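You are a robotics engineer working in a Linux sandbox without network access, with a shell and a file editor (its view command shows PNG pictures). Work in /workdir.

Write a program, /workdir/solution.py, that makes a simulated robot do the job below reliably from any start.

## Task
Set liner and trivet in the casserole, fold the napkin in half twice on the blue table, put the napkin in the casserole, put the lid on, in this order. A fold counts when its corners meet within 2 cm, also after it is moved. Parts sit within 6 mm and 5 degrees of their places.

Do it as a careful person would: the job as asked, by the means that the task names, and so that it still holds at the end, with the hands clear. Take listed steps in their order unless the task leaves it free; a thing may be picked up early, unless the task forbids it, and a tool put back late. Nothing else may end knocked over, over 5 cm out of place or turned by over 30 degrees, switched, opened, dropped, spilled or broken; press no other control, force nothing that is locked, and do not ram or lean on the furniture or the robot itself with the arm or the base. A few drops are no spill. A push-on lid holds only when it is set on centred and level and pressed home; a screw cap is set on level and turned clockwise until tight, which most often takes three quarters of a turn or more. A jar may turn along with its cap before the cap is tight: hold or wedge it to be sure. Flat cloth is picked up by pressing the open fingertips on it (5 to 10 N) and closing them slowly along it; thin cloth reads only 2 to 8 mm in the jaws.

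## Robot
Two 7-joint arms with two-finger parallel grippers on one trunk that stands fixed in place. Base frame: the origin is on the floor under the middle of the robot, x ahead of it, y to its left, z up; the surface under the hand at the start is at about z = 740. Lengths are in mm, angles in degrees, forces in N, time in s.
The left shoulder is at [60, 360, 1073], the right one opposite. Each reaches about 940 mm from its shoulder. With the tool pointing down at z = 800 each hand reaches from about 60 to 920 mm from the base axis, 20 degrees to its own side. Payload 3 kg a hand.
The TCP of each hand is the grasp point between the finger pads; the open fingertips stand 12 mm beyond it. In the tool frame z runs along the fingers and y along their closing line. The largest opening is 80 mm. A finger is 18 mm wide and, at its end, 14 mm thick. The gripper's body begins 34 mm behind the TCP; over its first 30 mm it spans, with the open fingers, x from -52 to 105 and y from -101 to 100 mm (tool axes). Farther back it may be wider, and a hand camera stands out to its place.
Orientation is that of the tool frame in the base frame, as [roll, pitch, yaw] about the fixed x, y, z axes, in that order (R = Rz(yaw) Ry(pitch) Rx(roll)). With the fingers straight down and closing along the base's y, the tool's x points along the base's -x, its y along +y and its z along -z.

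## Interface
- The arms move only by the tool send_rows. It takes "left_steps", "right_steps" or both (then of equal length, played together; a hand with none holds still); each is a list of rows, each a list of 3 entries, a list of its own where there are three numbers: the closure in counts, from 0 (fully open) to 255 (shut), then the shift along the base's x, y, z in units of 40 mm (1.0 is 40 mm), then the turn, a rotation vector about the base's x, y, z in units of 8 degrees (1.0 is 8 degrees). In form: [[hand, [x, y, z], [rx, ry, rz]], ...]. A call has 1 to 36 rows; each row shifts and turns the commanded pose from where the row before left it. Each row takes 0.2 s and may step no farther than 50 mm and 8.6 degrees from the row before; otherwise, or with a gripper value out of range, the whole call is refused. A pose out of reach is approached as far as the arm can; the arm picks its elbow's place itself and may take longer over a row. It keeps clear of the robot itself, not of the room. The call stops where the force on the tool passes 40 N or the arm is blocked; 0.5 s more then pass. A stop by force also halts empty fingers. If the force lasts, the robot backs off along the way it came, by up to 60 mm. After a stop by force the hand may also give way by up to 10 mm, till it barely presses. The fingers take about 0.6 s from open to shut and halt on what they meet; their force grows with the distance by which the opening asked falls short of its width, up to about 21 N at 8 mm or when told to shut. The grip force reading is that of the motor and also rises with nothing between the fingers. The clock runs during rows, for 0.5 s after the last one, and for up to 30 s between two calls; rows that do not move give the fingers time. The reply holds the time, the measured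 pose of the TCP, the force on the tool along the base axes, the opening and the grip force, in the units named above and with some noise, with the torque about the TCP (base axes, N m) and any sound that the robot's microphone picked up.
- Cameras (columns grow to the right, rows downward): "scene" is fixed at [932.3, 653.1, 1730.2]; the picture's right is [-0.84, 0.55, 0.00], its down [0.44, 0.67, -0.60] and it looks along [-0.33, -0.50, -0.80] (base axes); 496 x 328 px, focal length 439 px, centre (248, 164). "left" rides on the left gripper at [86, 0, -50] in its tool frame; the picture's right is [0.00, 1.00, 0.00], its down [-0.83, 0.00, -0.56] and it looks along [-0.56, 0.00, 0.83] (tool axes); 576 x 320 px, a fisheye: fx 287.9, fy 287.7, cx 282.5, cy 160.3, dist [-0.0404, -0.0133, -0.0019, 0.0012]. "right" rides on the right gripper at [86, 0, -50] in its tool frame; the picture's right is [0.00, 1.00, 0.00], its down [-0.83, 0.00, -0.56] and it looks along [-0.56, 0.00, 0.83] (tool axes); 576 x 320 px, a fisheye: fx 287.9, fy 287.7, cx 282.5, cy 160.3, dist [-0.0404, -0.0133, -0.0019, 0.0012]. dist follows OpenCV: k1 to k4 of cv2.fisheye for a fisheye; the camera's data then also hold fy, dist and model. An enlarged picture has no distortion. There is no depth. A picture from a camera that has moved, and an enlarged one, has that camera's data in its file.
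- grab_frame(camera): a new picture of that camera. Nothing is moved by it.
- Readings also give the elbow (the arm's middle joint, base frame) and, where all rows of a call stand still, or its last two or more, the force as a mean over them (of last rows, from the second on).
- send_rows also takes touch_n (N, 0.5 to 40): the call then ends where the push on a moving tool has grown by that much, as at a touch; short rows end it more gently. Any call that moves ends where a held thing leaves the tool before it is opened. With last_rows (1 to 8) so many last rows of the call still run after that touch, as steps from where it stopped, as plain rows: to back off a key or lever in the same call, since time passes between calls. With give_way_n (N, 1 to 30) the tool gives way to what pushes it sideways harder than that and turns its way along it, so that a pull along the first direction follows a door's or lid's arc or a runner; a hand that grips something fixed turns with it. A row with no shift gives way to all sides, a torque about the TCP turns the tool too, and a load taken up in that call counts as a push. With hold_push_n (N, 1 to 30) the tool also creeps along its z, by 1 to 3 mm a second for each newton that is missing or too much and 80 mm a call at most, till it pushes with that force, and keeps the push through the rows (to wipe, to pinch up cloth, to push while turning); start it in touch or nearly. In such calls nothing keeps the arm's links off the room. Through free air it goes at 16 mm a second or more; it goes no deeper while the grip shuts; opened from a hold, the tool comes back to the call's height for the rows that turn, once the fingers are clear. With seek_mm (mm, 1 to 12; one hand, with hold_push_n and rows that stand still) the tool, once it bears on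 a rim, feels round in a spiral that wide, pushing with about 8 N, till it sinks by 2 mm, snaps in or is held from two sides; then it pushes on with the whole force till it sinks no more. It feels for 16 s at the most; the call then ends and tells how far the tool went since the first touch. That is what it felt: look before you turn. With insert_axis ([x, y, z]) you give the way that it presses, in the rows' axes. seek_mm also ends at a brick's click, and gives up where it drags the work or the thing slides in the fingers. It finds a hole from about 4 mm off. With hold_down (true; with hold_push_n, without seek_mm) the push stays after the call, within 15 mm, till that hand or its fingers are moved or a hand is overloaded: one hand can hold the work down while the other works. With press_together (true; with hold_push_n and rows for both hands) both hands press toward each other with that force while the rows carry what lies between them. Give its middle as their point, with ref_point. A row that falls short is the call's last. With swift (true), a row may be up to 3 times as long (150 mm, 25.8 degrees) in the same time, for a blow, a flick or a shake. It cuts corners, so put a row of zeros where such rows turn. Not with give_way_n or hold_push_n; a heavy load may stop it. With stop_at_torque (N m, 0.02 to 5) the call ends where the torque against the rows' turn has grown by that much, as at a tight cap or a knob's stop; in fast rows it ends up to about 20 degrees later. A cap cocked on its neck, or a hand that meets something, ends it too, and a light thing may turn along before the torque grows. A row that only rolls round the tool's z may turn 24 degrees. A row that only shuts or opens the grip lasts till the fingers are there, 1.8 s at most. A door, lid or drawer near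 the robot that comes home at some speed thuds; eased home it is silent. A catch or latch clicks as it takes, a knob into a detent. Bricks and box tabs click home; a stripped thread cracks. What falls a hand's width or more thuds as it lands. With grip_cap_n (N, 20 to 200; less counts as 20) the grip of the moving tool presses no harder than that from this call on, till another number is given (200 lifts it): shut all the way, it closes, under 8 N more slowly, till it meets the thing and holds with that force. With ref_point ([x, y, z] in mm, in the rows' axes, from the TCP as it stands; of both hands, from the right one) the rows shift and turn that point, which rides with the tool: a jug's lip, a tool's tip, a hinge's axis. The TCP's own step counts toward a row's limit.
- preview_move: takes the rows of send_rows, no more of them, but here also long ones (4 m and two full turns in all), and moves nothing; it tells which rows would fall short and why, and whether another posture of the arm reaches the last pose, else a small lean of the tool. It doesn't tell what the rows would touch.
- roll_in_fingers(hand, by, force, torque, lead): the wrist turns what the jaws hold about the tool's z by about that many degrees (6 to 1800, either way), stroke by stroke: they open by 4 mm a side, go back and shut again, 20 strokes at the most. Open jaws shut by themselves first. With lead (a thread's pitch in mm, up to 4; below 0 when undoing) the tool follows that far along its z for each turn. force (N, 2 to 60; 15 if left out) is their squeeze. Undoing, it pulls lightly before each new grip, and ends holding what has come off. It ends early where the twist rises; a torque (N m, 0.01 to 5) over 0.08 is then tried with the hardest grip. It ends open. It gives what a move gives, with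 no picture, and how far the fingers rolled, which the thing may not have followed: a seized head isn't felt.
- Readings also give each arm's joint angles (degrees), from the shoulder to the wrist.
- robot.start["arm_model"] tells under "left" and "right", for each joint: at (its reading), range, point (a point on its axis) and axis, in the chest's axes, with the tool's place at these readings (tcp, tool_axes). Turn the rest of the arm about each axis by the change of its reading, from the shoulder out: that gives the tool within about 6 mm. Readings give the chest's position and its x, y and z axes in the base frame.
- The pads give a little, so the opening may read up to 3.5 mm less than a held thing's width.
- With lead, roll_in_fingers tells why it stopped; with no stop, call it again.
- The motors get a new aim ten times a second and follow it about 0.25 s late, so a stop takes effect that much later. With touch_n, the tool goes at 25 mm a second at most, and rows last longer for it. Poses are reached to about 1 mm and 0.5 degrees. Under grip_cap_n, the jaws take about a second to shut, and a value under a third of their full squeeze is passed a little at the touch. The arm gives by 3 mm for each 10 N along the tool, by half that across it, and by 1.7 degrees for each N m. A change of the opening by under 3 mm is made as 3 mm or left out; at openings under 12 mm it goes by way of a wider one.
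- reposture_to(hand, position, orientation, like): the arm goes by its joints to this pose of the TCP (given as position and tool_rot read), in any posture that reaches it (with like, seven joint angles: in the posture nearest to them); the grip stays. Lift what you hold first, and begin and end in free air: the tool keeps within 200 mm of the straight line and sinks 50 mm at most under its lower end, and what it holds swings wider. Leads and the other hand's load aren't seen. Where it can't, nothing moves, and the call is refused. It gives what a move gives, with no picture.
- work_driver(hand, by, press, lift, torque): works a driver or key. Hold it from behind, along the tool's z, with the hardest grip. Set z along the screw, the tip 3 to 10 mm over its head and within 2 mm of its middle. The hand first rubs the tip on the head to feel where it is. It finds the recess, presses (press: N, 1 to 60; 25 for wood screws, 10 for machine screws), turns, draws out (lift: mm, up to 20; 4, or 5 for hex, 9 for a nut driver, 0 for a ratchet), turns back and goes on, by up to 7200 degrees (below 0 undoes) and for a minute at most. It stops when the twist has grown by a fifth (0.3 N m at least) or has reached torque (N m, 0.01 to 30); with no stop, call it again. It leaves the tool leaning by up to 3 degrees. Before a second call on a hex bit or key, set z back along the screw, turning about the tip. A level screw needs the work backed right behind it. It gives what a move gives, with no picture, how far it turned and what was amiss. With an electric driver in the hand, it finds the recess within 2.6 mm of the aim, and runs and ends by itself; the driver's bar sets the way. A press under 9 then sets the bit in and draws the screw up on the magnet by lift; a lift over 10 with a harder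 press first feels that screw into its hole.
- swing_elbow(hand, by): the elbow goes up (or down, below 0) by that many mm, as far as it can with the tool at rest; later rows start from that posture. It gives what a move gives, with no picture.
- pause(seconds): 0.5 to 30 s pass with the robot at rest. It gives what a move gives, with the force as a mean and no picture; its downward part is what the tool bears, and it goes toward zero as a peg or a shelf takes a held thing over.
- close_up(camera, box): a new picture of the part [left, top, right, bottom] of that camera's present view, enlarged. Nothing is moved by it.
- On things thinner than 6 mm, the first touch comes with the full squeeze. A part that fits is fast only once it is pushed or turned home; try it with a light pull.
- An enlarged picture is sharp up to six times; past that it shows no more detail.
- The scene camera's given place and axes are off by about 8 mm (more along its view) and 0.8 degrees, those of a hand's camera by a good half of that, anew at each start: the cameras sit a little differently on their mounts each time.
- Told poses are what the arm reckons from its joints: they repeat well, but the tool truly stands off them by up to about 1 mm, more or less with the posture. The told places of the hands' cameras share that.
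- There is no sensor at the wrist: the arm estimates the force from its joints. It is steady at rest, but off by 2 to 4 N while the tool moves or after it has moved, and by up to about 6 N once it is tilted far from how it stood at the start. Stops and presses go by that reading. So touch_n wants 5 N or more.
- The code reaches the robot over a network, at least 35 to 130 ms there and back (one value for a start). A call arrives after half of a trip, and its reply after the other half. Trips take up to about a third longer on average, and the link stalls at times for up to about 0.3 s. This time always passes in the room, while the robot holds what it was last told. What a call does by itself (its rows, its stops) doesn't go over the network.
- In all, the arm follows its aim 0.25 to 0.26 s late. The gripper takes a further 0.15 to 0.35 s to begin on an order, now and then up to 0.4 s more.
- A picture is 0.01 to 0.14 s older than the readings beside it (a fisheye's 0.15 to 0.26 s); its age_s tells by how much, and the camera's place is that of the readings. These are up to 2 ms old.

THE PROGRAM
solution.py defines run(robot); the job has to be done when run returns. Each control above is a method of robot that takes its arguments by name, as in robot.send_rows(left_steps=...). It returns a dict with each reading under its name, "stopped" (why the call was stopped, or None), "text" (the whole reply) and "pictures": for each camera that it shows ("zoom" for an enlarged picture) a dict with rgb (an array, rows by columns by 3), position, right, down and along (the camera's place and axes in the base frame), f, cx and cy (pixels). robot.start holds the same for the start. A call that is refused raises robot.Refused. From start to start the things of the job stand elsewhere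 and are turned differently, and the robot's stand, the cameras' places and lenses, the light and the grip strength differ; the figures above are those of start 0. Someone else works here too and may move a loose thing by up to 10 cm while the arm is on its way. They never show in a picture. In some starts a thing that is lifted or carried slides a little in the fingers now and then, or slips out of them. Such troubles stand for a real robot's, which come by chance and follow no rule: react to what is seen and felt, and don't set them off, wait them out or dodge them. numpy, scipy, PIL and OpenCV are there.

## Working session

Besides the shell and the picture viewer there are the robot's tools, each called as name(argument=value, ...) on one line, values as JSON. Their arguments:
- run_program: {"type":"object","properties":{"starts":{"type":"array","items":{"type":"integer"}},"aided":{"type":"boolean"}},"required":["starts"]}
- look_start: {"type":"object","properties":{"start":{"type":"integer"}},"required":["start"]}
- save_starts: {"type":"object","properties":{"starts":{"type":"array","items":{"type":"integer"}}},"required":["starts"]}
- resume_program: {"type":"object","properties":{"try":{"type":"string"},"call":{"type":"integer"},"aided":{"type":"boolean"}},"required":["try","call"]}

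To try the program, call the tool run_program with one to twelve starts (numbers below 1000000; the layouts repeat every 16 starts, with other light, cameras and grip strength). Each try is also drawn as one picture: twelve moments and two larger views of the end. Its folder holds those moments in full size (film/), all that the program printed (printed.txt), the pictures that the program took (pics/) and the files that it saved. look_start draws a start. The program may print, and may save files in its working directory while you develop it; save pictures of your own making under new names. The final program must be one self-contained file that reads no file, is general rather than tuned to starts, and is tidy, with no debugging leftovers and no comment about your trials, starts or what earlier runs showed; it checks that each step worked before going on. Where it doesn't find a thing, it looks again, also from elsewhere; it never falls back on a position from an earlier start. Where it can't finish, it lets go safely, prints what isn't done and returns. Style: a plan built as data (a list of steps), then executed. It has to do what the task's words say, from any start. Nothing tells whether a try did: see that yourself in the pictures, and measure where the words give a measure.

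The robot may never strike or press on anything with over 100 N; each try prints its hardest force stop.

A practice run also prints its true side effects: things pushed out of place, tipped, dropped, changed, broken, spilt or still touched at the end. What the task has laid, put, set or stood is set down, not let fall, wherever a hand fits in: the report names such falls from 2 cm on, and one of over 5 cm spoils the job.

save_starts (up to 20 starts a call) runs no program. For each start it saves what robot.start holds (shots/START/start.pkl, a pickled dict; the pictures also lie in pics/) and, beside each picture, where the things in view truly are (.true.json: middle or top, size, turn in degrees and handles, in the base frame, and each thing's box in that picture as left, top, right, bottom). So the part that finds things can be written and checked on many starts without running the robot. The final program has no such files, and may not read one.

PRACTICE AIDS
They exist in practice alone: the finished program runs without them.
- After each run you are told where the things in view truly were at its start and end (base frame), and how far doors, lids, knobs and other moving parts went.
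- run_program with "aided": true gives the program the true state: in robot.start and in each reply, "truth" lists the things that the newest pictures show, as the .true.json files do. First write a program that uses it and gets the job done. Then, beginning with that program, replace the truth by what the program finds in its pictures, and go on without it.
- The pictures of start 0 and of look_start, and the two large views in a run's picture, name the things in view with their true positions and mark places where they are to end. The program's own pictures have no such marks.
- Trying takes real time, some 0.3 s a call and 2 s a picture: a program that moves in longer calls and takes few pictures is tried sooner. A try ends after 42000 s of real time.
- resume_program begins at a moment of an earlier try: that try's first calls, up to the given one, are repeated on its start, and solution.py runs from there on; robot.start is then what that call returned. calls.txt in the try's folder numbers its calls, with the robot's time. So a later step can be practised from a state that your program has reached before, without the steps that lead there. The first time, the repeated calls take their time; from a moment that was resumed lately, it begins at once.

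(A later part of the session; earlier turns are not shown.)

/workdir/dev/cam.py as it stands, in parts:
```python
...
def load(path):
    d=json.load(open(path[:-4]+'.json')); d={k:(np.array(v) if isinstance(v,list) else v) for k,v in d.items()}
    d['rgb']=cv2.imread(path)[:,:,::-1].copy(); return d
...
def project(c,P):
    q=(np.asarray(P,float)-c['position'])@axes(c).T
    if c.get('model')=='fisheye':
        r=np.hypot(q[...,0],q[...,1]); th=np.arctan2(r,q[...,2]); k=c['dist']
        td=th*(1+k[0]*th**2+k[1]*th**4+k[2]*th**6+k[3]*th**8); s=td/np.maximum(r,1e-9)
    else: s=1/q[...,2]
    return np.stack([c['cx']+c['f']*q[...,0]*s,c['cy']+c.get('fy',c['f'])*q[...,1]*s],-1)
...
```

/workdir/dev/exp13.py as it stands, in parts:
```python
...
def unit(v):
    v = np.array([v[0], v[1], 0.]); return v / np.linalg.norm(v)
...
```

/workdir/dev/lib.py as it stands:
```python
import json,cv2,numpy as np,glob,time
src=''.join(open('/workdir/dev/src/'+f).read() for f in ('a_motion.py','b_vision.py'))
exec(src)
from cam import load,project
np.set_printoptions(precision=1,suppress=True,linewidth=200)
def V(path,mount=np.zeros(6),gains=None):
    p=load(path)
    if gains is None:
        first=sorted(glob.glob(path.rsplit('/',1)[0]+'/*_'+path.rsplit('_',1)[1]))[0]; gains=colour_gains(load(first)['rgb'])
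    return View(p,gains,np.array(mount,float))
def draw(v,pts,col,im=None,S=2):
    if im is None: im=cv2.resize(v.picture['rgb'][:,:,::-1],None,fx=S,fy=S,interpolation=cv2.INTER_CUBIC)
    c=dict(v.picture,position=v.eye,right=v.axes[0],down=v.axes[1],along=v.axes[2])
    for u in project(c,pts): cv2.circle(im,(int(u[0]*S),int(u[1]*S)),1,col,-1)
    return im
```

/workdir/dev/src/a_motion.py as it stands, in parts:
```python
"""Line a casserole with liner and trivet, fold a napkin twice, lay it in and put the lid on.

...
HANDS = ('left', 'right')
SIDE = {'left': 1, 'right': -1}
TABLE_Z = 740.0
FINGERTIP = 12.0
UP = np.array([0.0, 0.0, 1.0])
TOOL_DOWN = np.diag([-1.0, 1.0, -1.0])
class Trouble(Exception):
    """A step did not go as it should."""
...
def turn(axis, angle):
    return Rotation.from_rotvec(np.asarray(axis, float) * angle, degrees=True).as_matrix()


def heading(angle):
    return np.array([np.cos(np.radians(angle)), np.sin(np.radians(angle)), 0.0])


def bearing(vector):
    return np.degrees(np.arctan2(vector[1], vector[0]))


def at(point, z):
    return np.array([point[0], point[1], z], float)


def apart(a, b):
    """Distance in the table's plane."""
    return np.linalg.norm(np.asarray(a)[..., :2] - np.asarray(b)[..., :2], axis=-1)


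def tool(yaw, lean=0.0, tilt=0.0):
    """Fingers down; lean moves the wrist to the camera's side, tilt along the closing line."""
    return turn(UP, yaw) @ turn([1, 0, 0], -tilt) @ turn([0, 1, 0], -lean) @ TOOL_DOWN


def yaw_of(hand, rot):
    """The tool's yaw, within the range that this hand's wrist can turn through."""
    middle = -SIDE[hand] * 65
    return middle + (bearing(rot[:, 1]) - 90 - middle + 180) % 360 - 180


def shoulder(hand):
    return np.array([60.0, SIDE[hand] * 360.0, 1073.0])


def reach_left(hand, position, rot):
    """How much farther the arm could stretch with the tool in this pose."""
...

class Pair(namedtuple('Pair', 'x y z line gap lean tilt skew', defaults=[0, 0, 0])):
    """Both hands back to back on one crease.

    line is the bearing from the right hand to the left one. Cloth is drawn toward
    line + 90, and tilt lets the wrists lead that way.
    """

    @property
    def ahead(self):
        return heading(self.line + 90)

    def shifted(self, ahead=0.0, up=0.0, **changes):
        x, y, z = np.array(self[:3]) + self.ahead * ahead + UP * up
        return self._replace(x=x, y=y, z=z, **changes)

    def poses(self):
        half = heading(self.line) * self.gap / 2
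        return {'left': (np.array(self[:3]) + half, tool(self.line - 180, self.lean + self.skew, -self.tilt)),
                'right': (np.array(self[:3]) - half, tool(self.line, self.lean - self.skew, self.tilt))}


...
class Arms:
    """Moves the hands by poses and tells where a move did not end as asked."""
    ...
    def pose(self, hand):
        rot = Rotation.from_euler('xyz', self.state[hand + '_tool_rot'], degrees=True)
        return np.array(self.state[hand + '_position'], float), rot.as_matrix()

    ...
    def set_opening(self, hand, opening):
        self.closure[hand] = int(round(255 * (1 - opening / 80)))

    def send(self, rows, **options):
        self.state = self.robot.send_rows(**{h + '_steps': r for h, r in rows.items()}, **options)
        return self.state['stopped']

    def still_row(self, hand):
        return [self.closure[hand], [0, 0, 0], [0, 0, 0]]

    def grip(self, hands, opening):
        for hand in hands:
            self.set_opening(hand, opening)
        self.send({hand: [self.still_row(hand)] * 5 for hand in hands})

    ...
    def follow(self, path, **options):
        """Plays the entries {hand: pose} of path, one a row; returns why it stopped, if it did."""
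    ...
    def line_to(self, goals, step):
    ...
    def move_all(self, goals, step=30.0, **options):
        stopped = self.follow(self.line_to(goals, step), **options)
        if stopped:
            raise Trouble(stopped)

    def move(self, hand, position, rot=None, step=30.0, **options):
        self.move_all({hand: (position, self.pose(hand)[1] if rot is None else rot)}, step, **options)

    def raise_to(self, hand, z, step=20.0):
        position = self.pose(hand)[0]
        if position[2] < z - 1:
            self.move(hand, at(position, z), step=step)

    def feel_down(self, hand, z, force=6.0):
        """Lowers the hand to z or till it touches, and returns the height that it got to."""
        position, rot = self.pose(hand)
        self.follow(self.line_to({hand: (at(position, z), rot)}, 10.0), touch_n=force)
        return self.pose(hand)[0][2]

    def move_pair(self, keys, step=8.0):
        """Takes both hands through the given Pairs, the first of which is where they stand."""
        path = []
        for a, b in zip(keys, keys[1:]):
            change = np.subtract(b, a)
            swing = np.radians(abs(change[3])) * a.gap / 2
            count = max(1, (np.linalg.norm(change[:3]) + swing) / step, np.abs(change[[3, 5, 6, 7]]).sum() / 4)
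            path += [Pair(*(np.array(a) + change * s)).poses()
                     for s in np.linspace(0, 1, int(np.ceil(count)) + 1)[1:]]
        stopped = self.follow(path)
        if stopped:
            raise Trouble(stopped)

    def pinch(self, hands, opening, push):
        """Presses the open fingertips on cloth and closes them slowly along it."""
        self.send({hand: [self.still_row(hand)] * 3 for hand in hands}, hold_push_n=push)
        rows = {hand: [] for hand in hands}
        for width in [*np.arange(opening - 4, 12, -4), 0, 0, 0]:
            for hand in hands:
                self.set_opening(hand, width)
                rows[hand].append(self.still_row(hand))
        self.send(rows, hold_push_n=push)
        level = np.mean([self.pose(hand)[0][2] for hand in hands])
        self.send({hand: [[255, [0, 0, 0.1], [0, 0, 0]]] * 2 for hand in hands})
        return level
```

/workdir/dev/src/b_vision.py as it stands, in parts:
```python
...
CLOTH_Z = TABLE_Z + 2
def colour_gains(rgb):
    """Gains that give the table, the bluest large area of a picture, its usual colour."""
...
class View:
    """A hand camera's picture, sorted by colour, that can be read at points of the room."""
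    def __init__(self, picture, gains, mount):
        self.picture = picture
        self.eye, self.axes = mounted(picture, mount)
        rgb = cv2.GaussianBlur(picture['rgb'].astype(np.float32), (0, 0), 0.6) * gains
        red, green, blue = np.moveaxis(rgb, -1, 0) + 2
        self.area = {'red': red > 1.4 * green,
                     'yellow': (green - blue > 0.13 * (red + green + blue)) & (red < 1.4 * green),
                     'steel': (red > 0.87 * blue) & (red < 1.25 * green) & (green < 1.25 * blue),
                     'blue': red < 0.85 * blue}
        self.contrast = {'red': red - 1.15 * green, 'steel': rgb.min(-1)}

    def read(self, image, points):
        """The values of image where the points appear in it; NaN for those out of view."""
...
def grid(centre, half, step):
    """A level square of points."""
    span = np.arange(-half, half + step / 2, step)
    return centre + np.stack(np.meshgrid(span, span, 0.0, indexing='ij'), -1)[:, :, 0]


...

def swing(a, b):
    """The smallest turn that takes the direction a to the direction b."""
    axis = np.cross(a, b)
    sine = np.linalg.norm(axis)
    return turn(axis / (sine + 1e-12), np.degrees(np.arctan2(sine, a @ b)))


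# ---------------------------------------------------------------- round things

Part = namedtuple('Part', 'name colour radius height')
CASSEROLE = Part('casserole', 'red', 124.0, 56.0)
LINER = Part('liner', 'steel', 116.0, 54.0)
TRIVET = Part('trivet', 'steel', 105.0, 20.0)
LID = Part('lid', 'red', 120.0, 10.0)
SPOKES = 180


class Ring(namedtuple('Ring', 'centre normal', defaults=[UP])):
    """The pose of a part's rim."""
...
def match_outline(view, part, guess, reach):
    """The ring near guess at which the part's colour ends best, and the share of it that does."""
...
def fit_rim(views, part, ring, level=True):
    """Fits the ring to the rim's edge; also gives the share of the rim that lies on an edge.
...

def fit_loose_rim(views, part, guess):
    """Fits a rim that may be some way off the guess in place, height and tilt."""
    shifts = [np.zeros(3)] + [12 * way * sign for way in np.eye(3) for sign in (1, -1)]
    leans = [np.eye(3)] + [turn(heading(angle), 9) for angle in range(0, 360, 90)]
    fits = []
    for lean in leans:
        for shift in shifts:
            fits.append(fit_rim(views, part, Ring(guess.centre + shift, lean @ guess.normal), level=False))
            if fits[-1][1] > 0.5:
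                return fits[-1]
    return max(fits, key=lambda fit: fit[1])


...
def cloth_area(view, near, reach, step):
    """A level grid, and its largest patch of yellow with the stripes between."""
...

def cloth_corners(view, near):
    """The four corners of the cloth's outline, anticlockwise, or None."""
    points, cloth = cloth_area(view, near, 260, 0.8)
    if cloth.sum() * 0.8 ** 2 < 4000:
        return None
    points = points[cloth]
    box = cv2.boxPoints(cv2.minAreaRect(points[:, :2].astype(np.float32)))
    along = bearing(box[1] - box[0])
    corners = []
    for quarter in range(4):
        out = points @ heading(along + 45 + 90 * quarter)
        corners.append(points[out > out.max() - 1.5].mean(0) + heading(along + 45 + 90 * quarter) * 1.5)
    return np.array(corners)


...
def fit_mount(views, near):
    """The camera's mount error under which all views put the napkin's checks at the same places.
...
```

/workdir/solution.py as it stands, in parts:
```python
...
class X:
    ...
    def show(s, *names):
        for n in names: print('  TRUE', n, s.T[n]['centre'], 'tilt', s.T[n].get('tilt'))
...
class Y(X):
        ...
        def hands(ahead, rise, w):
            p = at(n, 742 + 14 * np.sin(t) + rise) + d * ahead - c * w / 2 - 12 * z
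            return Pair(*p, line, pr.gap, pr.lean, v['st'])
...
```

```bash
cd /workdir/dev; python3 - <<'E'
s=open('src/a_motion.py').read()
a=s.index('    def pinch(self')
s=s[:a]+'''    def slide_jaws(self, openings, shift=(0, 0, 0), **options):
        """Takes both hands' jaws through these openings, one a row, while the hands shift."""
        rows = {hand: [] for hand in HANDS}
        for opening in openings:
            for hand in HANDS:
                self.set_opening(hand, opening)
                rows[hand].append([self.closure[hand], (np.divide(shift, 40 * len(openings))).tolist(), [0, 0, 0]])
        self.send(rows, **options)

    def park(self, hand):
        """Takes an empty hand up and back to its own side."""
        spot = np.array([350.0, SIDE[hand] * 450, 1080])
        if np.linalg.norm(self.pose(hand)[0] - spot) > 20:
            self.raise_to(hand, CLEAR_Z)
            self.set_opening(hand, 80)
            self.follow(self.line_to({hand: (spot, tool(np.clip(yaw_of(hand, self.pose(hand)[1]), -90, 90)))}, 45))

    def make_way(self, hand, spot):
        """Parks the other hand if it is near the spot that this one is going to."""
        if apart(self.pose(other(hand))[0], spot) < 450:
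            self.park(other(hand))
'''
s=s.replace("FINGERTIP = 12.0\n","CLEAR_Z = 900.0\nFINGERTIP = 12.0\n")
s=s.replace('''def shoulder(hand):''','''def other(hand):
    return 'left' if hand == 'right' else 'right'


def nearer_hand(point):
    return 'left' if point[1] > 0 else 'right'


def shoulder(hand):''')
s=s.replace('''def apart(a, b):''','''def unit(vector):
    return vector / np.linalg.norm(vector)


def swing(a, b):
    """The smallest turn that takes the direction a to the direction b."""
    axis = np.cross(a, b)
    sine = np.linalg.norm(axis)
    return turn(axis / (sine + 1e-12), np.degrees(np.arctan2(sine, a @ b)))


def apart(a, b):''')
s=s.replace("'x y z line gap lean tilt skew', defaults=[0, 0, 0]","'x y z line gap lean tilt', defaults=[0, 0]").replace("self.lean + self.skew","self.lean").replace("self.lean - self.skew","self.lean").replace("change[[3, 5, 6, 7]]","change[[3, 5, 6]]").replace("swing = np.radians","arc = np.radians").replace("+ swing) / step","+ arc) / step")
s=s.replace('''    def poses(self):''','''    def about(self, spot):
        return self._replace(x=self.x + spot[0], y=self.y + spot[1])

    def poses(self):''')
open('src/a_motion.py','w').write(s)

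s=open('src/b_vision.py').read()
a=s.index('def swing(a, b)'); b=s.index('# ---------------------------------------------------------------- round')
s=s[:a]+s[b:]
s=s.replace("0.13 * (red + green + blue))","0.13 * (red + green + blue) + 6)").replace("'blue': red < 0.85 * blue","'blue': red < 0.82 * blue")
s=s.replace("SPOKES = 180\n","NAPKIN = Part('napkin', 'yellow', 130.0, CLOTH_Z - TABLE_Z)\nCASSEROLE_FOOT = Part('casserole', 'red', 118.0, 0.0)\nSPOKES = 180\n")
s=s.replace('''def fit_loose_rim''','''def find_level_rim(view, part, near, support=0.45):
    """The middle of a level rim at the height of near and within 130 mm of it, or None."""
    ring, share = match_outline(view, part, Ring(near), 130)
    ring, seen = fit_rim([view], part, ring)
    return ring.centre if share > 0.4 and seen > support else None


def fit_loose_rim''')
s=s.replace('''def cloth_corners(view, near):
    """The four corners of the cloth's outline, anticlockwise, or None."""''','''class Cloth(namedtuple('Cloth', 'centre line width length')):
    """A cloth's outline: its width lies along the bearing line, its length at right angles."""

    def measures(self, width, length):
        return abs(self.width - width) < 18 and abs(self.length - length) < 18


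def find_cloth(view, near, line):
    """The outline of the cloth, with the axis nearest to line as its own, or None."""''')
s=s.replace('''    along = bearing(box[1] - box[0])
    corners = []
    for quarter in range(4):
        out = points @ heading(along + 45 + 90 * quarter)
        corners.append(points[out > out.max() - 1.5].mean(0) + heading(along + 45 + 90 * quarter) * 1.5)
    return np.array(corners)
''','''    line += (bearing(box[1] - box[0]) - line + 45) % 90 - 45
    corners = []
    for quarter in range(4):
        outward = heading(line + 45 + 90 * quarter)
        out = points @ outward
        corners.append(points[out > out.max() - 1.5].mean(0) + outward * 1.5)
    a, b, c, d = corners
    width, length = (a + d - b - c) / 2, (a + b - c - d) / 2
    line = bearing(width + turn(UP, -90) @ length)
    return Cloth(np.mean(corners, axis=0), line, np.linalg.norm(width), np.linalg.norm(length))


def cloth_ends(view, position, line):
    """How far the cloth reaches behind and ahead of the fingers at position."""
    ahead, along = np.arange(-175, 175, 0.5), np.arange(-18, 19.0)
    points = at(position, CLOTH_Z + 1) + ahead[:, None, None] * heading(line + 90) + along[:, None] * heading(line)
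    reached = ahead[(view.read(view.area['yellow'], points) > 0.5).sum(1) >= 3]
    return np.array([-reached.min(), reached.max()]) if len(reached) else np.zeros(2)


def table_edge(view, near):
    """The x at which the table begins."""
    points = grid(at(near, TABLE_Z), 320, 2)
    labels, _ = ndimage.label(ndimage.binary_opening(view.read(view.area['blue'], points) > 0.5, np.ones((5, 5))))
    table = labels == np.bincount(labels[labels > 0], minlength=1).argmax()
    return points[int(np.percentile(table.argmax(0)[table.any(0)], 20)), 0, 0]
''')
open('src/b_vision.py','w').write(s)
E
cat > src/c_eyes.py <<'E'


# ---------------------------------------------------------------- looking

CAMERA = np.array([86.0, 0.0, -50.0])
LOOKING_LEAN = -27.0
SURVEY = [(hand, np.array([x, SIDE[hand] * y, TABLE_Z]))
          for x, y in ((570, 330), (830, 100), (450, 80), (820, 450), (480, 520)) for hand in HANDS]

# Where the left camera aims from the napkin's middle, from what height and with what yaw.
CALIBRATION_VIEWS = [((0, 130, 0), 440, 0), ((0, -130, 0), 350, 0), ((-130, 0, 0), 400, -85),
                     ((0, -130, 0), 440, -170), ((0, 60, 0), 340, -170)]

# Where the left camera stands to look at a part that the other hand holds.
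SIDE_VIEWS = [(-100, 280, 260), (130, 250, 300)]


def mirrored(vector, hand):
    """A vector given for the left hand, for either."""
    return np.multiply(vector, [1.0, SIDE[hand], 1.0])


class Eyes:
    """Finds things with the hand cameras and remembers where they were last seen."""

    def __init__(self, arms):
        self.arms = arms
        self.gains = {}
        self.mount = {hand: np.zeros(6) for hand in HANDS}
        self.top = {part: TABLE_Z + part.height for part in (CASSEROLE, LINER, TRIVET, LID, NAPKIN)}
        self.places = {}
        self.table_edge = None

    def views(self, hands):
        self.arms.robot.pause(seconds=0.5)
        views = []
        for hand in hands:
            picture = self.arms.robot.grab_frame(camera=hand)['pictures'][hand]
            if hand not in self.gains:
                self.gains[hand] = colour_gains(picture['rgb'])
            views.append(View(picture, self.gains[hand], self.mount[hand]))
        return views

    def look(self, hand, target, offset, yaw):
        """Looks at target from target + offset, or from as near to there as the arm gets."""
        homeward = unit(at(shoulder(hand) - target - offset, 0))
        for pull in range(0, 400, 20):
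            eye = target + offset + pull * homeward
            rot = swing(-UP, unit(target - eye)) @ tool(yaw, LOOKING_LEAN)
            position = eye - rot @ CAMERA
            if reach_left(hand, position, rot) > 20:
                break
        self.arms.raise_to(hand, CLEAR_Z)
        self.arms.set_opening(hand, 80)
        self.arms.follow(self.arms.line_to({hand: (position, rot)}, 45))
        return self.views([hand])[0]

    def look_down(self, hand, target, height, yaw=0.0):
        self.arms.make_way(hand, target)
        return self.look(hand, target, UP * height, yaw)

    def look_from_side(self, hand, target):
        return [self.look(hand, target, mirrored(offset, hand), -90 * SIDE[hand]) for offset in SIDE_VIEWS]

    def survey(self, *parts):
        """Looks over the table from one spot after another till these things are found."""
        best = dict.fromkeys(parts, 0.5)
        for hand, spot in SURVEY:
            view = self.look_down(hand, spot, 450)
            for part in parts:
                near = at(spot, self.top[part])
                if part is NAPKIN:
                    points, cloth = cloth_area(view, near, 440, 3)
                    place, share = points[cloth].sum(0) / max(cloth.sum(), 1), cloth.sum() / 1000
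                else:
                    (place, _), share = match_outline(view, part, Ring(near), 440)
                if share > best[part]:
                    best[part], self.places[part] = share, place
            if min(best.values()) > 0.75:
                return
        for part in parts:
            if part not in self.places:
                raise Trouble(f'the {part.name} is not to be seen')

    def locate(self, part, measure):
        """Measures a thing from right above it; looks around if it is not where it was.

        measure(hand, near) gives the thing's middle, or None, and what else it found.
        """
        for _ in range(4):
            if part not in self.places:
                self.survey(part)
            near = self.places.pop(part)
            centre, found = measure(nearer_hand(near), near)
            if centre is not None:
                self.places[part] = centre
                if apart(centre, near) < 30:
                    return found
        raise Trouble(f'the {part.name} is not to be found')

    def locate_rim(self, part):
        def measure(hand, near):
            centre = find_level_rim(self.look_down(hand, near, 330, -60 * SIDE[hand]), part, near)
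            return centre, centre
        return self.locate(part, measure)

    def locate_cloth(self, line, height=400):
        def measure(hand, near):
            view = self.look_down(hand, near, height, line - 180 * (hand == 'left'))
            if self.table_edge is None:
                self.table_edge = table_edge(view, near)
            cloth = find_cloth(view, near, line)
            return cloth and cloth.centre, cloth
        return self.locate(NAPKIN, measure)

    def calibrate(self, hand):
        """Finds how the hand's camera really sits from several views of the flat napkin."""
        near = self.locate_cloth(90).centre
        views = [self.look_down(hand, near + mirrored(aim, hand), height, yaw * SIDE[hand])
                 for aim, height, yaw in CALIBRATION_VIEWS]
        mount, scatter = fit_mount(views, near)
        if scatter > 0.9:
            raise Trouble(f'the views of the {hand} camera disagree')
        self.mount[hand] = mount
E
cat > src/d_job.py <<'E'


# ---------------------------------------------------------------- rigid parts

def rim_grips(bearing, yaw, tilt, radius, depth):
    """Grips on a rim, given for the left hand, each as (offset from its middle, tool, tool to carry it with)."""
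    def grips(hand, centre):
        side = SIDE[hand]
        for angle in (0, 25, -25, 50, -50, 75, -75):
            offset = heading(side * bearing + angle) * radius - UP * depth
            yield offset, tool(side * yaw + angle, 0, side * tilt), tool(side * yaw)
    return grips


def knob_grips(hand, centre):
    """Grips on the lid's knob, with the wrist leaning ever more toward the shoulder."""
    for lean in range(0, 46, 2):
        rot = tool(bearing(centre - shoulder(hand)) - 180 * SIDE[hand], -lean)
        yield UP * 27, rot, rot


# How a part is set in: into what, the height of its rim once it is seated, the grips to choose
# from, the jaws' opening before, on and after the part, and how far its rim may still be above
# the seat when the hand touches down. The liner and the trivet leave no room for a finger beside
# them, so the outer fingertip comes down on the rim below. The trivet hangs tilted for that,
# with its far side close to the liner's floor.
Setting = namedtuple('Setting', 'part into seat grips opening held release drop')
LINER_IN = Setting(LINER, CASSEROLE, TABLE_Z + 62, rim_grips(180, -90, 0, 108.5, 11), 33, (1, 6), 12, 25)
TRIVET_IN = Setting(TRIVET, LINER, TABLE_Z + 32, rim_grips(90, 0, 12, 102, 2.5), 33, (1, 6), 17, 32)
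LID_ON = Setting(LID, LINER, TABLE_Z + 66, knob_grips, 70, (33, 42), 70, 12)


class Setter:
    """Picks up a round part and sets it in or on the casserole."""

    def __init__(self, arms, eyes, setting):
        self.arms, self.eyes, self.setting, self.part = arms, eyes, setting, setting.part
        self.hand = self.picked_at = self.in_hand = self.carrying = None

    def run(self):
        place = self.eyes.locate_rim(self.setting.into)
        self.pick()
        try:
            self.lift()
            ring = self.align(place)
            self.lower(ring)
        except Trouble:
            self.put_back()
            raise
        self.let_go()
        self.check(place)

    def holds(self):
        least, most = self.setting.held
        return least < self.arms.width(self.hand) < most

    def expected_ring(self):
        position, rot = self.arms.pose(self.hand)
        return Ring(position + rot @ self.in_hand.centre, rot @ self.in_hand.normal)

    def note_ring(self, ring):
        position, rot = self.arms.pose(self.hand)
        self.in_hand = Ring((ring.centre - position) @ rot, ring.normal @ rot)

    def pick(self):
        arms, centre = self.arms, self.eyes.locate_rim(self.part)
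        self.hand = hand = nearer_hand(centre)
        for offset, rot, self.carrying in self.setting.grips(hand, centre):
            if reach_left(hand, centre + offset, rot) > 12:
                break
        else:
            raise Trouble(f'the {self.part.name} is out of reach')
        self.picked_at = centre + offset, rot
        arms.set_opening(hand, self.setting.opening)
        arms.move(hand, centre + offset + UP * 55, rot)
        now = find_level_rim(self.eyes.views([hand])[0], self.part, centre, support=0.2)
        if now is None or apart(now, centre) > 5:
            raise Trouble(f'the {self.part.name} has been moved')
        if arms.feel_down(hand, centre[2] + offset[2]) > centre[2] + offset[2] + 3:
            raise Trouble(f'the fingers landed on the {self.part.name}')
        arms.grip([hand], 0)
        if not self.holds():
            raise Trouble(f'the fingers missed the {self.part.name}')
        self.note_ring(Ring(centre))

    def lift(self):
        self.arms.raise_to(self.hand, self.picked_at[0][2] + 30, 5)
        self.arms.raise_to(self.hand, CLEAR_Z - 15, 12)

    def bring(self, goal):
        """Moves the hand so that the part's rim comes to goal."""
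        (position, rot), ring = self.arms.pose(self.hand), self.expected_ring()
        correction = swing(ring.normal, goal.normal)
        self.arms.move(self.hand, goal.centre + correction @ (position - ring.centre), correction @ rot, 8)

    def align(self, place):
        """Holds the part right over its place, as seen by the other hand."""
        normal = self.carrying @ self.in_hand.normal
        sag = self.part.radius * np.linalg.norm(normal[:2])
        goal = Ring(place + UP * (20 + sag + self.part.height / 2) + normal * self.part.height / 2, normal)
        self.arms.make_way(self.hand, place)
        self.arms.move(self.hand, goal.centre - self.carrying @ self.in_hand.centre, self.carrying, 20)
        for _ in range(4):
            views = self.eyes.look_from_side(other(self.hand), (goal.centre + place) / 2)
            foot, _ = match_outline(views[0], CASSEROLE_FOOT, Ring(at(place, TABLE_Z + 5)), 110)
            if apart(foot.centre, place) > 9:
                raise Trouble('the casserole has been moved')
            ring, support = fit_loose_rim(views, self.part, self.expected_ring())
            if support < 0.35 or not self.holds():
                raise Trouble(f'the {self.part.name} is not where the hand should hold it')
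            self.note_ring(ring)
            self.bring(goal)
            if np.linalg.norm(ring.centre - goal.centre) < 3 and np.linalg.norm(ring.normal - normal) < 0.025:
                return goal
        raise Trouble(f'the {self.part.name} keeps sliding in the fingers')

    def lower(self, ring):
        height = self.arms.pose(self.hand)[0][2] - ring.centre[2]
        self.arms.feel_down(self.hand, self.setting.seat + height - 10)
        if self.holds() and self.expected_ring().centre[2] > self.setting.seat + self.setting.drop:
            raise Trouble(f'the {self.part.name} caught on the way down')

    def let_go(self):
        self.arms.grip([self.hand], self.setting.release)
        self.arms.raise_to(self.hand, self.arms.pose(self.hand)[0][2] + 30, 8)
        self.arms.raise_to(self.hand, CLEAR_Z)

    def put_back(self):
        """Sets the part, if it is still held, down where it was taken from."""
        if self.holds():
            position, rot = self.picked_at
            self.arms.raise_to(self.hand, CLEAR_Z - 15, 10)
            self.arms.move(self.hand, at(position, CLEAR_Z - 15), rot, 20)
            self.arms.feel_down(self.hand, position[2])
            self.let_go()

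    def check(self, place):
        seat = at(place, self.setting.seat)
        self.arms.park(self.hand) if self.hand != nearer_hand(place) else None
        view = self.eyes.look_down(nearer_hand(place), seat, 330, -60 * SIDE[nearer_hand(place)])
        ring, support = fit_rim([view], self.part, Ring(seat))
        if support < 0.45 or apart(ring.centre, seat) > 5:
            raise Trouble(f'the {self.part.name} is not seated')
        self.eyes.top[self.part], self.eyes.places[self.part] = seat[2], ring.centre
        self.eyes.places[CASSEROLE] = at(place, self.eyes.top[CASSEROLE])


# ---------------------------------------------------------------- the napkin

HAND_BODY = np.array([[x, y, -34] for x in (-52, 35) for y in (-101, -50, 0, 50, 101)]
                     + [[x, y, -34] for x in (70, 105) for y in (-45, 0, 45)], float)
TOUCH_Z = CLOTH_Z + FINGERTIP


def rectangle(line, width, behind, ahead):
    return np.array([heading(line) * u + heading(line + 90) * v
                     for u in np.linspace(-width / 2, width / 2, 7) for v in np.linspace(-behind, ahead, 5)])


def crease_pair(cloth, gap, lean):
    return Pair(*cloth.centre[:2], TOUCH_Z, cloth.line, gap, lean)


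# A fold pinches up the cloth's middle line with both hands, lifts it till the halves hang side
# by side, and draws it down along the table. A Fold holds the cloth's width and length before
# it, the hands' place at the pinch, the jaws' opening and push there, the hands' way down and
# the room that the cloth takes meanwhile, both about the spot where it comes to lie, and the
# hands' place at the next pinch.
Fold = namedtuple('Fold', 'size pinch opening push way step footprint then')
FIRST_PINCH = Pair(0, 0, TOUCH_Z, 90, 170)
SECOND_PINCH = Pair(0, 0, TOUCH_Z, 135, 100, 8)
FIRST_END = Pair(0, 0, TOUCH_Z + 5, 45, 166).shifted(45)
SECOND_END = Pair(0, 0, TOUCH_Z + 12, 80, 98, 8, 22).shifted(45)
FIRST_FOLD = Fold((260, 260), FIRST_PINCH, 38, 8, [FIRST_END.shifted(-155, 120), FIRST_END], 10,
                  rectangle(45, 262, 112, 66), SECOND_PINCH)
SECOND_FOLD = Fold((130, 260), SECOND_PINCH, 44, 11,
                   [SECOND_END.shifted(-170, 116), SECOND_END.shifted(-50, 18), SECOND_END], 7,
                   rectangle(80, 134, 128, 100), SECOND_END.shifted(10, tilt=0))
SCOOP_TILT = 10.0
STOW_LINE = 72.0


class Folder:
    """Folds the napkin and lays it in the casserole, with both hands."""

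    def __init__(self, arms, eyes):
        self.arms, self.eyes = arms, eyes

    def room(self, spots, footprint, poses):
        """For each spot, the least margin that cloth and hands have about it."""
        casserole, lid = self.eyes.places[CASSEROLE], self.eyes.places[LID]
        cloth = spots[:, None] + footprint
        margins = [apart(cloth, casserole).min(1) - CASSEROLE.radius, apart(cloth, lid).min(1) - LID.radius,
                   cloth[..., 0].min(1) - self.eyes.table_edge + 15]
        for hand, (position, rot) in poses:
            body = spots[:, None] + position + HAND_BODY @ rot.T
            margins += [reach_left(hand, spots + position, rot),
                        np.where(body[..., 2] < TABLE_Z + 72, apart(body, casserole) - CASSEROLE.radius, np.inf).min(1),
                        np.where(body[..., 2] < TABLE_Z + 56, apart(body, lid) - 20, np.inf).min(1)]
        return np.min(margins, axis=0)

    def free_spot(self, fold, near):
        spots = grid(np.array([600.0, 0, 0]), 400, 5).reshape(-1, 3)
        poses = [pose for pair in (*fold.way, fold.then) for pose in pair.poses().items()]
        return spots[np.argmax(np.minimum(self.room(spots, fold.footprint, poses), 35) - 0.03 * apart(spots, near))]

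    def with_room(self, pair, height=400):
        """The cloth's outline, after sliding it to where both hands can get at it if need be."""
        for _ in range(3):
            cloth = self.eyes.locate_cloth(pair.line, height)
            footprint = rectangle(cloth.line, cloth.width - 20, cloth.length / 2 - 10, cloth.length / 2 - 10)
            shifts = np.array([heading(cloth.line + 90 * k) * d for d in range(0, 120, 5) for k in range(4)])
            room = self.room(at(cloth.centre, 0) + shifts, footprint, pair._replace(line=cloth.line).poses().items())
            shift = shifts[np.argmax(np.minimum(room, 18) - 0.02 * apart(shifts, [0, 0]))]
            if room[0] > 8 or not shift.any():
                return cloth
            self.slide(cloth, shift)
        raise Trouble('there is no room for the hands at the napkin')

    def slide(self, cloth, shift):
        """Draws the cloth over the table by pressing two fingertips on its leading edge."""
        arms, way, hand = self.arms, unit(shift), nearer_hand(cloth.centre)
        along = abs(way @ heading(cloth.line)) > 0.7
        spot = cloth.centre + way * ((cloth.width if along else cloth.length) / 2 - 30)
        rot = tool(cloth.line - 90 * (not along) - 180 * (hand == 'left' and along))
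        arms.move(hand, at(spot, TOUCH_Z + 90), rot)
        arms.move(hand, at(spot, TOUCH_Z + 5), rot, 10)
        count = round(np.linalg.norm(shift) / 5)
        arms.send({hand: [arms.still_row(hand)] * 6 + [[0, (shift / 40 / count).tolist(), [0, 0, 0]]] * count},
                  hold_push_n=6)
        arms.raise_to(hand, TOUCH_Z + 45, 10)
        self.eyes.places[NAPKIN] = cloth.centre + shift

    def come_down(self, pair, opening):
        """Brings the hands together high up, and down to pair."""
        for hand in HANDS:
            self.arms.set_opening(hand, opening)
        wide = pair._replace(gap=max(pair.gap, 210), z=TABLE_Z + 140)
        closer = pair._replace(gap=max(pair.gap, 150), z=TABLE_Z + 95)
        self.arms.move_all(wide.poses())
        self.arms.move_pair([wide, closer], 15)
        self.arms.move_pair([closer, pair._replace(z=TABLE_Z + 60), pair], 6)

    def ends(self, line):
        views = self.eyes.views(HANDS)
        return np.array([cloth_ends(view, self.arms.pose(hand)[0], line) for hand, view in zip(HANDS, views)])

    def widths(self):
        return np.array([self.arms.width(hand) for hand in HANDS])

    def pinch(self, pair, fold):
        """Gathers the cloth between the fingertips; a bad gather is smoothed out again."""
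        arms = self.arms
        self.come_down(pair.shifted(up=6), fold.opening)
        before = self.ends(pair.line)
        if np.abs(before - fold.size[1] / 2).max() > 30:
            raise Trouble('the napkin has been moved')
        arms.slide_jaws([fold.opening] * 8, hold_push_n=fold.push)
        arms.slide_jaws([*np.arange(fold.opening - 4, 12, -4), 0, 0, 0], hold_push_n=fold.push)
        gathered = before - self.ends(pair.line)
        good = self.judge(fold, before, gathered)
        if not good:
            arms.slide_jaws(np.arange(14, 70, 4), hold_push_n=fold.push)
        arms.slide_jaws([0 if good else 66] * 2, UP * 8)
        if not good:
            raise Trouble('the pinch gathered the napkin unevenly')

    def judge(self, fold, before, gathered):
        return 1 < self.widths().min() and self.widths().max() < 7

    def release(self, pair):
        """Opens the jaws and takes the hands up and away from the crease."""
        self.arms.grip(HANDS, 30)
        off = pair.shifted(15, 40)
        self.arms.move_pair([pair, off])
        self.arms.move_pair([off, off._replace(z=CLEAR_Z, tilt=0, gap=pair.gap + 100)], 25)

    def fold(self, fold):
        cloth = self.with_room(fold.pinch)
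        if not cloth.measures(*fold.size):
            raise Trouble('the napkin does not lie as it should for this fold')
        spot = self.free_spot(fold, cloth.centre)
        pair = fold.pinch.about(cloth.centre)._replace(line=cloth.line)
        self.pinch(pair, fold)
        way = [key.about(spot) for key in fold.way]
        held = pair.shifted(up=5, gap=way[0].gap)
        self.arms.move_pair([held, held.shifted(up=121), way[0]], 10)
        self.arms.move_pair(way, fold.step)
        self.release(way[-1])
        self.eyes.places[NAPKIN] = at(spot, CLOTH_Z)
        if not self.eyes.locate_cloth(fold.then.line).measures(130, fold.size[0]):
            raise Trouble('the corners do not meet')

    def scoop(self, cloth):
        """Slips a fingertip of each hand under the folded napkin's last crease and grips it."""
        ahead = heading(cloth.line + 90)
        sine, cosine = np.sin(np.radians(SCOOP_TILT)), np.cos(np.radians(SCOOP_TILT))
        closing, fingers = ahead * cosine - UP * sine, -ahead * sine - UP * cosine
        crease = at(cloth.centre + ahead * cloth.length / 2, CLOTH_Z + 14 * sine)

        def front_tip_at(forward, up, opening):
            position = crease + ahead * forward + UP * up - closing * opening / 2 - fingers * FINGERTIP
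            return Pair(*position, cloth.line, SECOND_END.gap, SECOND_END.lean, SCOOP_TILT)

        before, under, shut = front_tip_at(6, 0, 60), front_tip_at(-15, 11, 60), front_tip_at(-23, 11, 4)
        self.come_down(before, 60)
        self.arms.move_pair([before, front_tip_at(-5, 0, 60), under], 3)
        self.arms.slide_jaws([*range(54, 11, -6), 0, 0], np.subtract(shut[:3], under[:3]))
        self.arms.slide_jaws([0] * 3)
        if self.widths().min() < 1.5 or self.widths().max() < 2.6:
            self.release(shut)
            raise Trouble('the fingers did not get the whole crease')
        return shut

    def stow(self):
        place = self.eyes.locate_rim(LINER)
        cloth = self.with_room(SECOND_FOLD.then, 300)
        if not cloth.measures(130, 130):
            raise Trouble('the napkin does not lie folded')
        pair = self.scoop(cloth)
        floor = TRIVET_IN.seat - 15
        middle = Pair(*place[:2], floor + FINGERTIP, STOW_LINE, pair.gap, pair.lean)
        above, end = middle.shifted(-68, 185), middle.shifted(48, 24, tilt=15)
        hanging = pair.shifted(-70, tilt=0)
        self.arms.move_pair([pair, pair.shifted(-10, 20), hanging._replace(z=TABLE_Z + 145), hanging._replace(z=above.z)], 10)
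        self.arms.move_pair([hanging._replace(z=above.z), above], 15)
        self.arms.move_pair([above, middle.shifted(-68, 124), end.shifted(-25, 10), end], 7)
        self.release(end)
        self.eyes.top[NAPKIN] = floor + 8
        self.eyes.places[NAPKIN] = at(place, floor + 8)
        cloth = self.eyes.locate_cloth(STOW_LINE, 330)
        if apart(cloth.centre, place) > 25 or not cloth.measures(130, 130):
            raise Trouble('the napkin does not lie folded in the casserole')


# ---------------------------------------------------------------- the plan

class Job:
    """The actions that the plan's steps name."""

    def __init__(self, robot):
        self.arms = Arms(robot)
        self.eyes = Eyes(self.arms)
        self.folder = Folder(self.arms, self.eyes)

    def find(self, *parts):
        self.eyes.survey(*parts)

    def calibrate(self, hand):
        self.eyes.calibrate(hand)

    def set_in(self, setting):
        Setter(self.arms, self.eyes, setting).run()

    def fold(self, fold):
        self.folder.fold(fold)

    def stow(self):
        self.folder.stow()

    def clear_hands(self):
        """Lets go of whatever the fingers are on and lifts both hands clear."""
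        shut = [hand for hand in HANDS if self.arms.width(hand) < 25]
        if shut:
            self.arms.grip(shut, 30)
        low = {hand: self.arms.pose(hand) for hand in HANDS if self.arms.pose(hand)[0][2] < CLEAR_Z - 5}
        if low:
            self.arms.follow(self.arms.line_to({h: (at(p, CLEAR_Z), rot) for h, (p, rot) in low.items()}, 12))


Step = namedtuple('Step', 'title action arguments tries')
PLAN = [
    Step('find the things', Job.find, (CASSEROLE, LINER, TRIVET, LID, NAPKIN), 2),
    Step('calibrate the left camera', Job.calibrate, ('left',), 3),
    Step('calibrate the right camera', Job.calibrate, ('right',), 3),
    Step('set the liner in the casserole', Job.set_in, (LINER_IN,), 3),
    Step('set the trivet in the liner', Job.set_in, (TRIVET_IN,), 3),
    Step('fold the napkin in half', Job.fold, (FIRST_FOLD,), 3),
    Step('fold the napkin in half again', Job.fold, (SECOND_FOLD,), 3),
    Step('put the napkin in the casserole', Job.stow, (), 3),
    Step('put the lid on', Job.set_in, (LID_ON,), 1),
]


def carry_out(job, step):
    for _ in range(step.tries):
        try:
            step.action(job, *step.arguments)
            return True
        except (Trouble, job.arms.robot.Refused) as trouble:
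            print(f'{step.title}: {trouble}')
            job.clear_hands()
    return False


def run(robot):
    job = Job(robot)
    for number, step in enumerate(PLAN):
        if not carry_out(job, step):
            print('Not done:', '; '.join(left.title for left in PLAN[number:]))
            break
    else:
        print('Done.')
    for hand in HANDS:
        job.arms.park(hand)
E
cat > src/z_dev.py <<'E'


# ---- development logging
import traceback
np.set_printoptions(precision=1, suppress=True, linewidth=200)
TRUTH = {}
LOG = open('log.txt', 'w')
NAMES = {'casserole': 'casserole', 'liner': 'steel liner', 'trivet': 'steel trivet', 'lid': 'casserole lid', 'napkin': 'napkin'}
NOW = {'t': 0, 'n': 0}
def log(*a):
    print('%5.0f #%d' % (NOW['t'], NOW['n']), *a, file=LOG, flush=True)
def true(part):
    return TRUTH.get(NAMES[part.name], {})
class Spy:
    def __init__(s, robot):
        s.r = robot; s.start = robot.start; s.Refused = robot.Refused; s.take(robot.start)
    def take(s, r):
        for t in r.get('truth') or []:
            if 'centre' in t: TRUTH[t['name']] = t
        if 't' in r: NOW['t'] = r['t']
    def __getattr__(s, name):
        def call(**k):
            r = getattr(s.r, name)(**k); NOW['n'] += 1; s.take(r)
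            st = r.get('stopped')
            if st and 'changed by as much' not in st: log('   STOP', st[:110], r['left_position'], r['right_position'])
            elif not st:
                for line in r['text'].split('\n'):
                    if 'out of reach' in line: log('   SHORT', line[:5], line[58:170])
                    if 'thud' in line or 'click' in line: log('   SOUND', line[:150])
            return r
        return call
def after(owner, name, show):
    f = getattr(owner, name) if owner else globals()[name]
    def g(*a, **k):
        r = f(*a, **k)
        try: show(r, *a, **k)
        except Exception: log('LOGERR', traceback.format_exc()[-300:])
        return r
    setattr(owner, name, g) if owner else globals().__setitem__(name, g)
def err(part, c):
    return (c - true(part)['centre'])[:2] if true(part) else ''
def own():
    return np.array(true(NAPKIN)['own_corners'])
def spread():
    C = own(); return round(max(np.linalg.norm(a - b) for a in C for b in C))
after(Eyes, 'survey', lambda r, e, *parts: log('survey', *['%s %s' % (p.name, err(p, e.places[p])) for p in parts]))
after(None, 'fit_mount', lambda r, *a: log('mount', r[0][:3], (r[0][3:] * 10), 'scatter %.2f' % r[1]))
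after(None, 'find_level_rim', lambda r, v, part, near, support=0: log(' rim', part.name, 'close' if support else '', None if r is None else err(part, r), 'grow %.1f' % fit_rim.grow))
after(None, 'table_edge', lambda r, *a: log(' edge', r))
def show_loose(r, views, part, guess):
    ring, su = r; t = true(part)
    mid = ring.centre - ring.normal * (part.height / 2 if part is not LID else -13)
    log(' held', part.name, 'off guess', ring.centre - guess.centre, 'tilt %.1f su %.2f grow %.1f' % (ring.tilt, su, fit_rim.grow), *(['err', mid - t['centre'], 'true tilt', t['tilt']] if t else []))
after(None, 'fit_loose_rim', show_loose)
after(Setter, 'pick', lambda r, s: log(' picked', s.part.name, s.hand, s.arms.width(s.hand), s.arms.pose(s.hand)[0], 'yaw %.0f' % yaw_of(s.hand, s.arms.pose(s.hand)[1])))
def show_low(r, s, ring):
    s.eyes.views([other(s.hand)]); t = true(s.part)
    log(' lowered', s.part.name, 'above seat %.1f' % (s.expected_ring().centre[2] - s.setting.seat), *([np.subtract(t['centre'], true(CASSEROLE)['centre']), t['tilt']] if t else []))
after(Setter, 'lower', show_low)
def show_fit(r, views, part, ring, level=True):
    if level and ring.centre[2] > 740 + part.height + 3: log('  seatfit', part.name, (r[0].centre - ring.centre)[:2], 'su %.2f grow %.1f' % (r[1], fit_rim.grow), *([np.subtract(true(part)['centre'], true(CASSEROLE)['centre']), true(part)['tilt']] if true(part) else []))
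after(None, 'fit_rim', show_fit)
def show_cloth(c, view, near, line):
    if c is None: return log(' cloth none')
    o = []
    if true(NAPKIN):
        F = np.array([heading(c.line), heading(c.line + 90)]).T; K = (np.array(true(NAPKIN)['corners']) - c.centre) @ F
        o = ['box', np.r_[K.min(0), K.max(0)][[0, 2, 1, 3]].round(), 'own', str(((own() - c.centre) @ F).round().astype(int).tolist()).replace(' ', ''), 'S', spread(), 'top', true(NAPKIN)['top_z'] - 740]
    log(' cloth', c.centre[:2].round(), 'line %.1f %.0fx%.0f' % (c.line, c.width, c.length), *o)
after(None, 'find_cloth', show_cloth)
after(Folder, 'slide', lambda r, f, c, s: log(' slid', s[:2]))
CS = []
after(Folder, 'ends', lambda r, f, line: CS.append(own() @ heading(line + 90)) if true(NAPKIN) else None)
after(Folder, 'judge', lambda r, f, fold, before, g: log(' pinch', r, 'w', f.widths(), 'before', before.ravel(), 'gathered', g.ravel(), *(['true', (CS[-1] - CS[-2]).round()] if CS else [])))
after(Folder, 'scoop', lambda r, f, c: log(' scoop', f.widths()))
_release = Folder.release
def release(f, pair):
    f.eyes.views(HANDS); log(' release', f.widths(), *(['S', spread()] if true(NAPKIN) else [])); _release(f, pair)
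Folder.release = release
_carry = carry_out
def carry_out(job, step):
    log('==', step.title); return _carry(job, step)
after(Job, 'clear_hands', lambda r, j: log('!! trouble'))
_run = run
def run(robot):
    _run(Spy(robot)); log('end')
E
cat > build.sh <<'E'
#!/bin/bash
cd /workdir/dev/src
cat a_motion.py b_vision.py c_eyes.py d_job.py > /workdir/solution.py
if [ "$1" = dev ]; then cat z_dev.py >> /workdir/solution.py; fi
python3 -m pyflakes /workdir/solution.py 2>/dev/null | head; python3 -c "import ast;ast.parse(open('/workdir/solution.py').read())"; wc -l /workdir/solution.py
E
chmod +x build.sh; ./build.sh dev; grep -n "grab_frame\|n_call\|^ *[0-9]" ../runs/017_start3/calls.txt | head -12
```

```text
1108 /workdir/solution.py
1:1 0.1 s grab_frame
2:2 3.4 s send_rows
3:3 4.8 s send_rows
4:4 5.9 s pause
5:5 6.0 s grab_frame
6:6 9.0 s send_rows
7:7 10.1 s pause
8:8 10.1 s grab_frame
9:9 12.7 s send_rows
10:10 13.8 s pause
11:11 13.9 s grab_frame
12:12 15.3 s send_rows
```

```bash
cd /workdir/dev; python3 - <<'E'
from lib import *
from cam import topview
ims=[]
for s in range(16):
  T={t['name']:t for t in json.load(open(f'../shots/{s}/pics/000_scene.true.json'))['things']}
  print(s,T['blue table']['top'][:2],T.get('steel liner',{}).get('centre',[0,0])[:2],end=' | ')
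for s in (0,1,7,13):
  c=load(f'../shots/{s}/pics/000_scene.png'); T={t['name']:t for t in json.load(open(f'../shots/{s}/pics/000_scene.true.json'))['things']}
  im=cv2.resize(c['rgb'][:,:,::-1],None,fx=1.6,fy=1.6); e=T['blue table']['top'][1]-640
  for dy,col in ((0,(0,255,0)),(-100,(0,255,255)),(-200,(0,128,255)),(-400,(0,0,255))):
    u=project(c,[[x,e+dy,0] for x in range(-500,1000,20)])
    for p in u: cv2.circle(im,(int(p[0]*1.6),int(p[1]*1.6)),1,col,-1)
  ims.append(im)
cv2.imwrite('m.png',np.vstack([np.hstack(ims[:2]),np.hstack(ims[2:])]))
E
```

```text
0 [700.0, 0.0] [669.0, -461.0] | 1 [700.0, -50.0] [477.0, -517.0] | 2 [700.0, 0.0] [523.0, -466.0] | 3 [700.0, -50.0] [469.0, -516.0] | 4 [700.0, -50.0] [550.0, -504.0] | 5 [700.0, -50.0] [544.0, -521.0] | 6 [700.0, 0.0] [608.0, -474.0] | 7 [800.0, 100.0] [652.0, -337.0] | 8 [700.0, -100.0] [493.0, -565.0] | 9 [750.0, 0.0] [523.0, -487.0] | 10 [750.0, -50.0] [536.0, -524.0] | 11 [700.0, -50.0] [588.0, -511.0] | 12 [700.0, 100.0] [595.0, -346.0] | 13 [700.0, 50.0] [550.0, -445.0] | 14 [750.0, 100.0] [593.0, -367.0] | 15 [700.0, 50.0] [487.0, -423.0] | 
```

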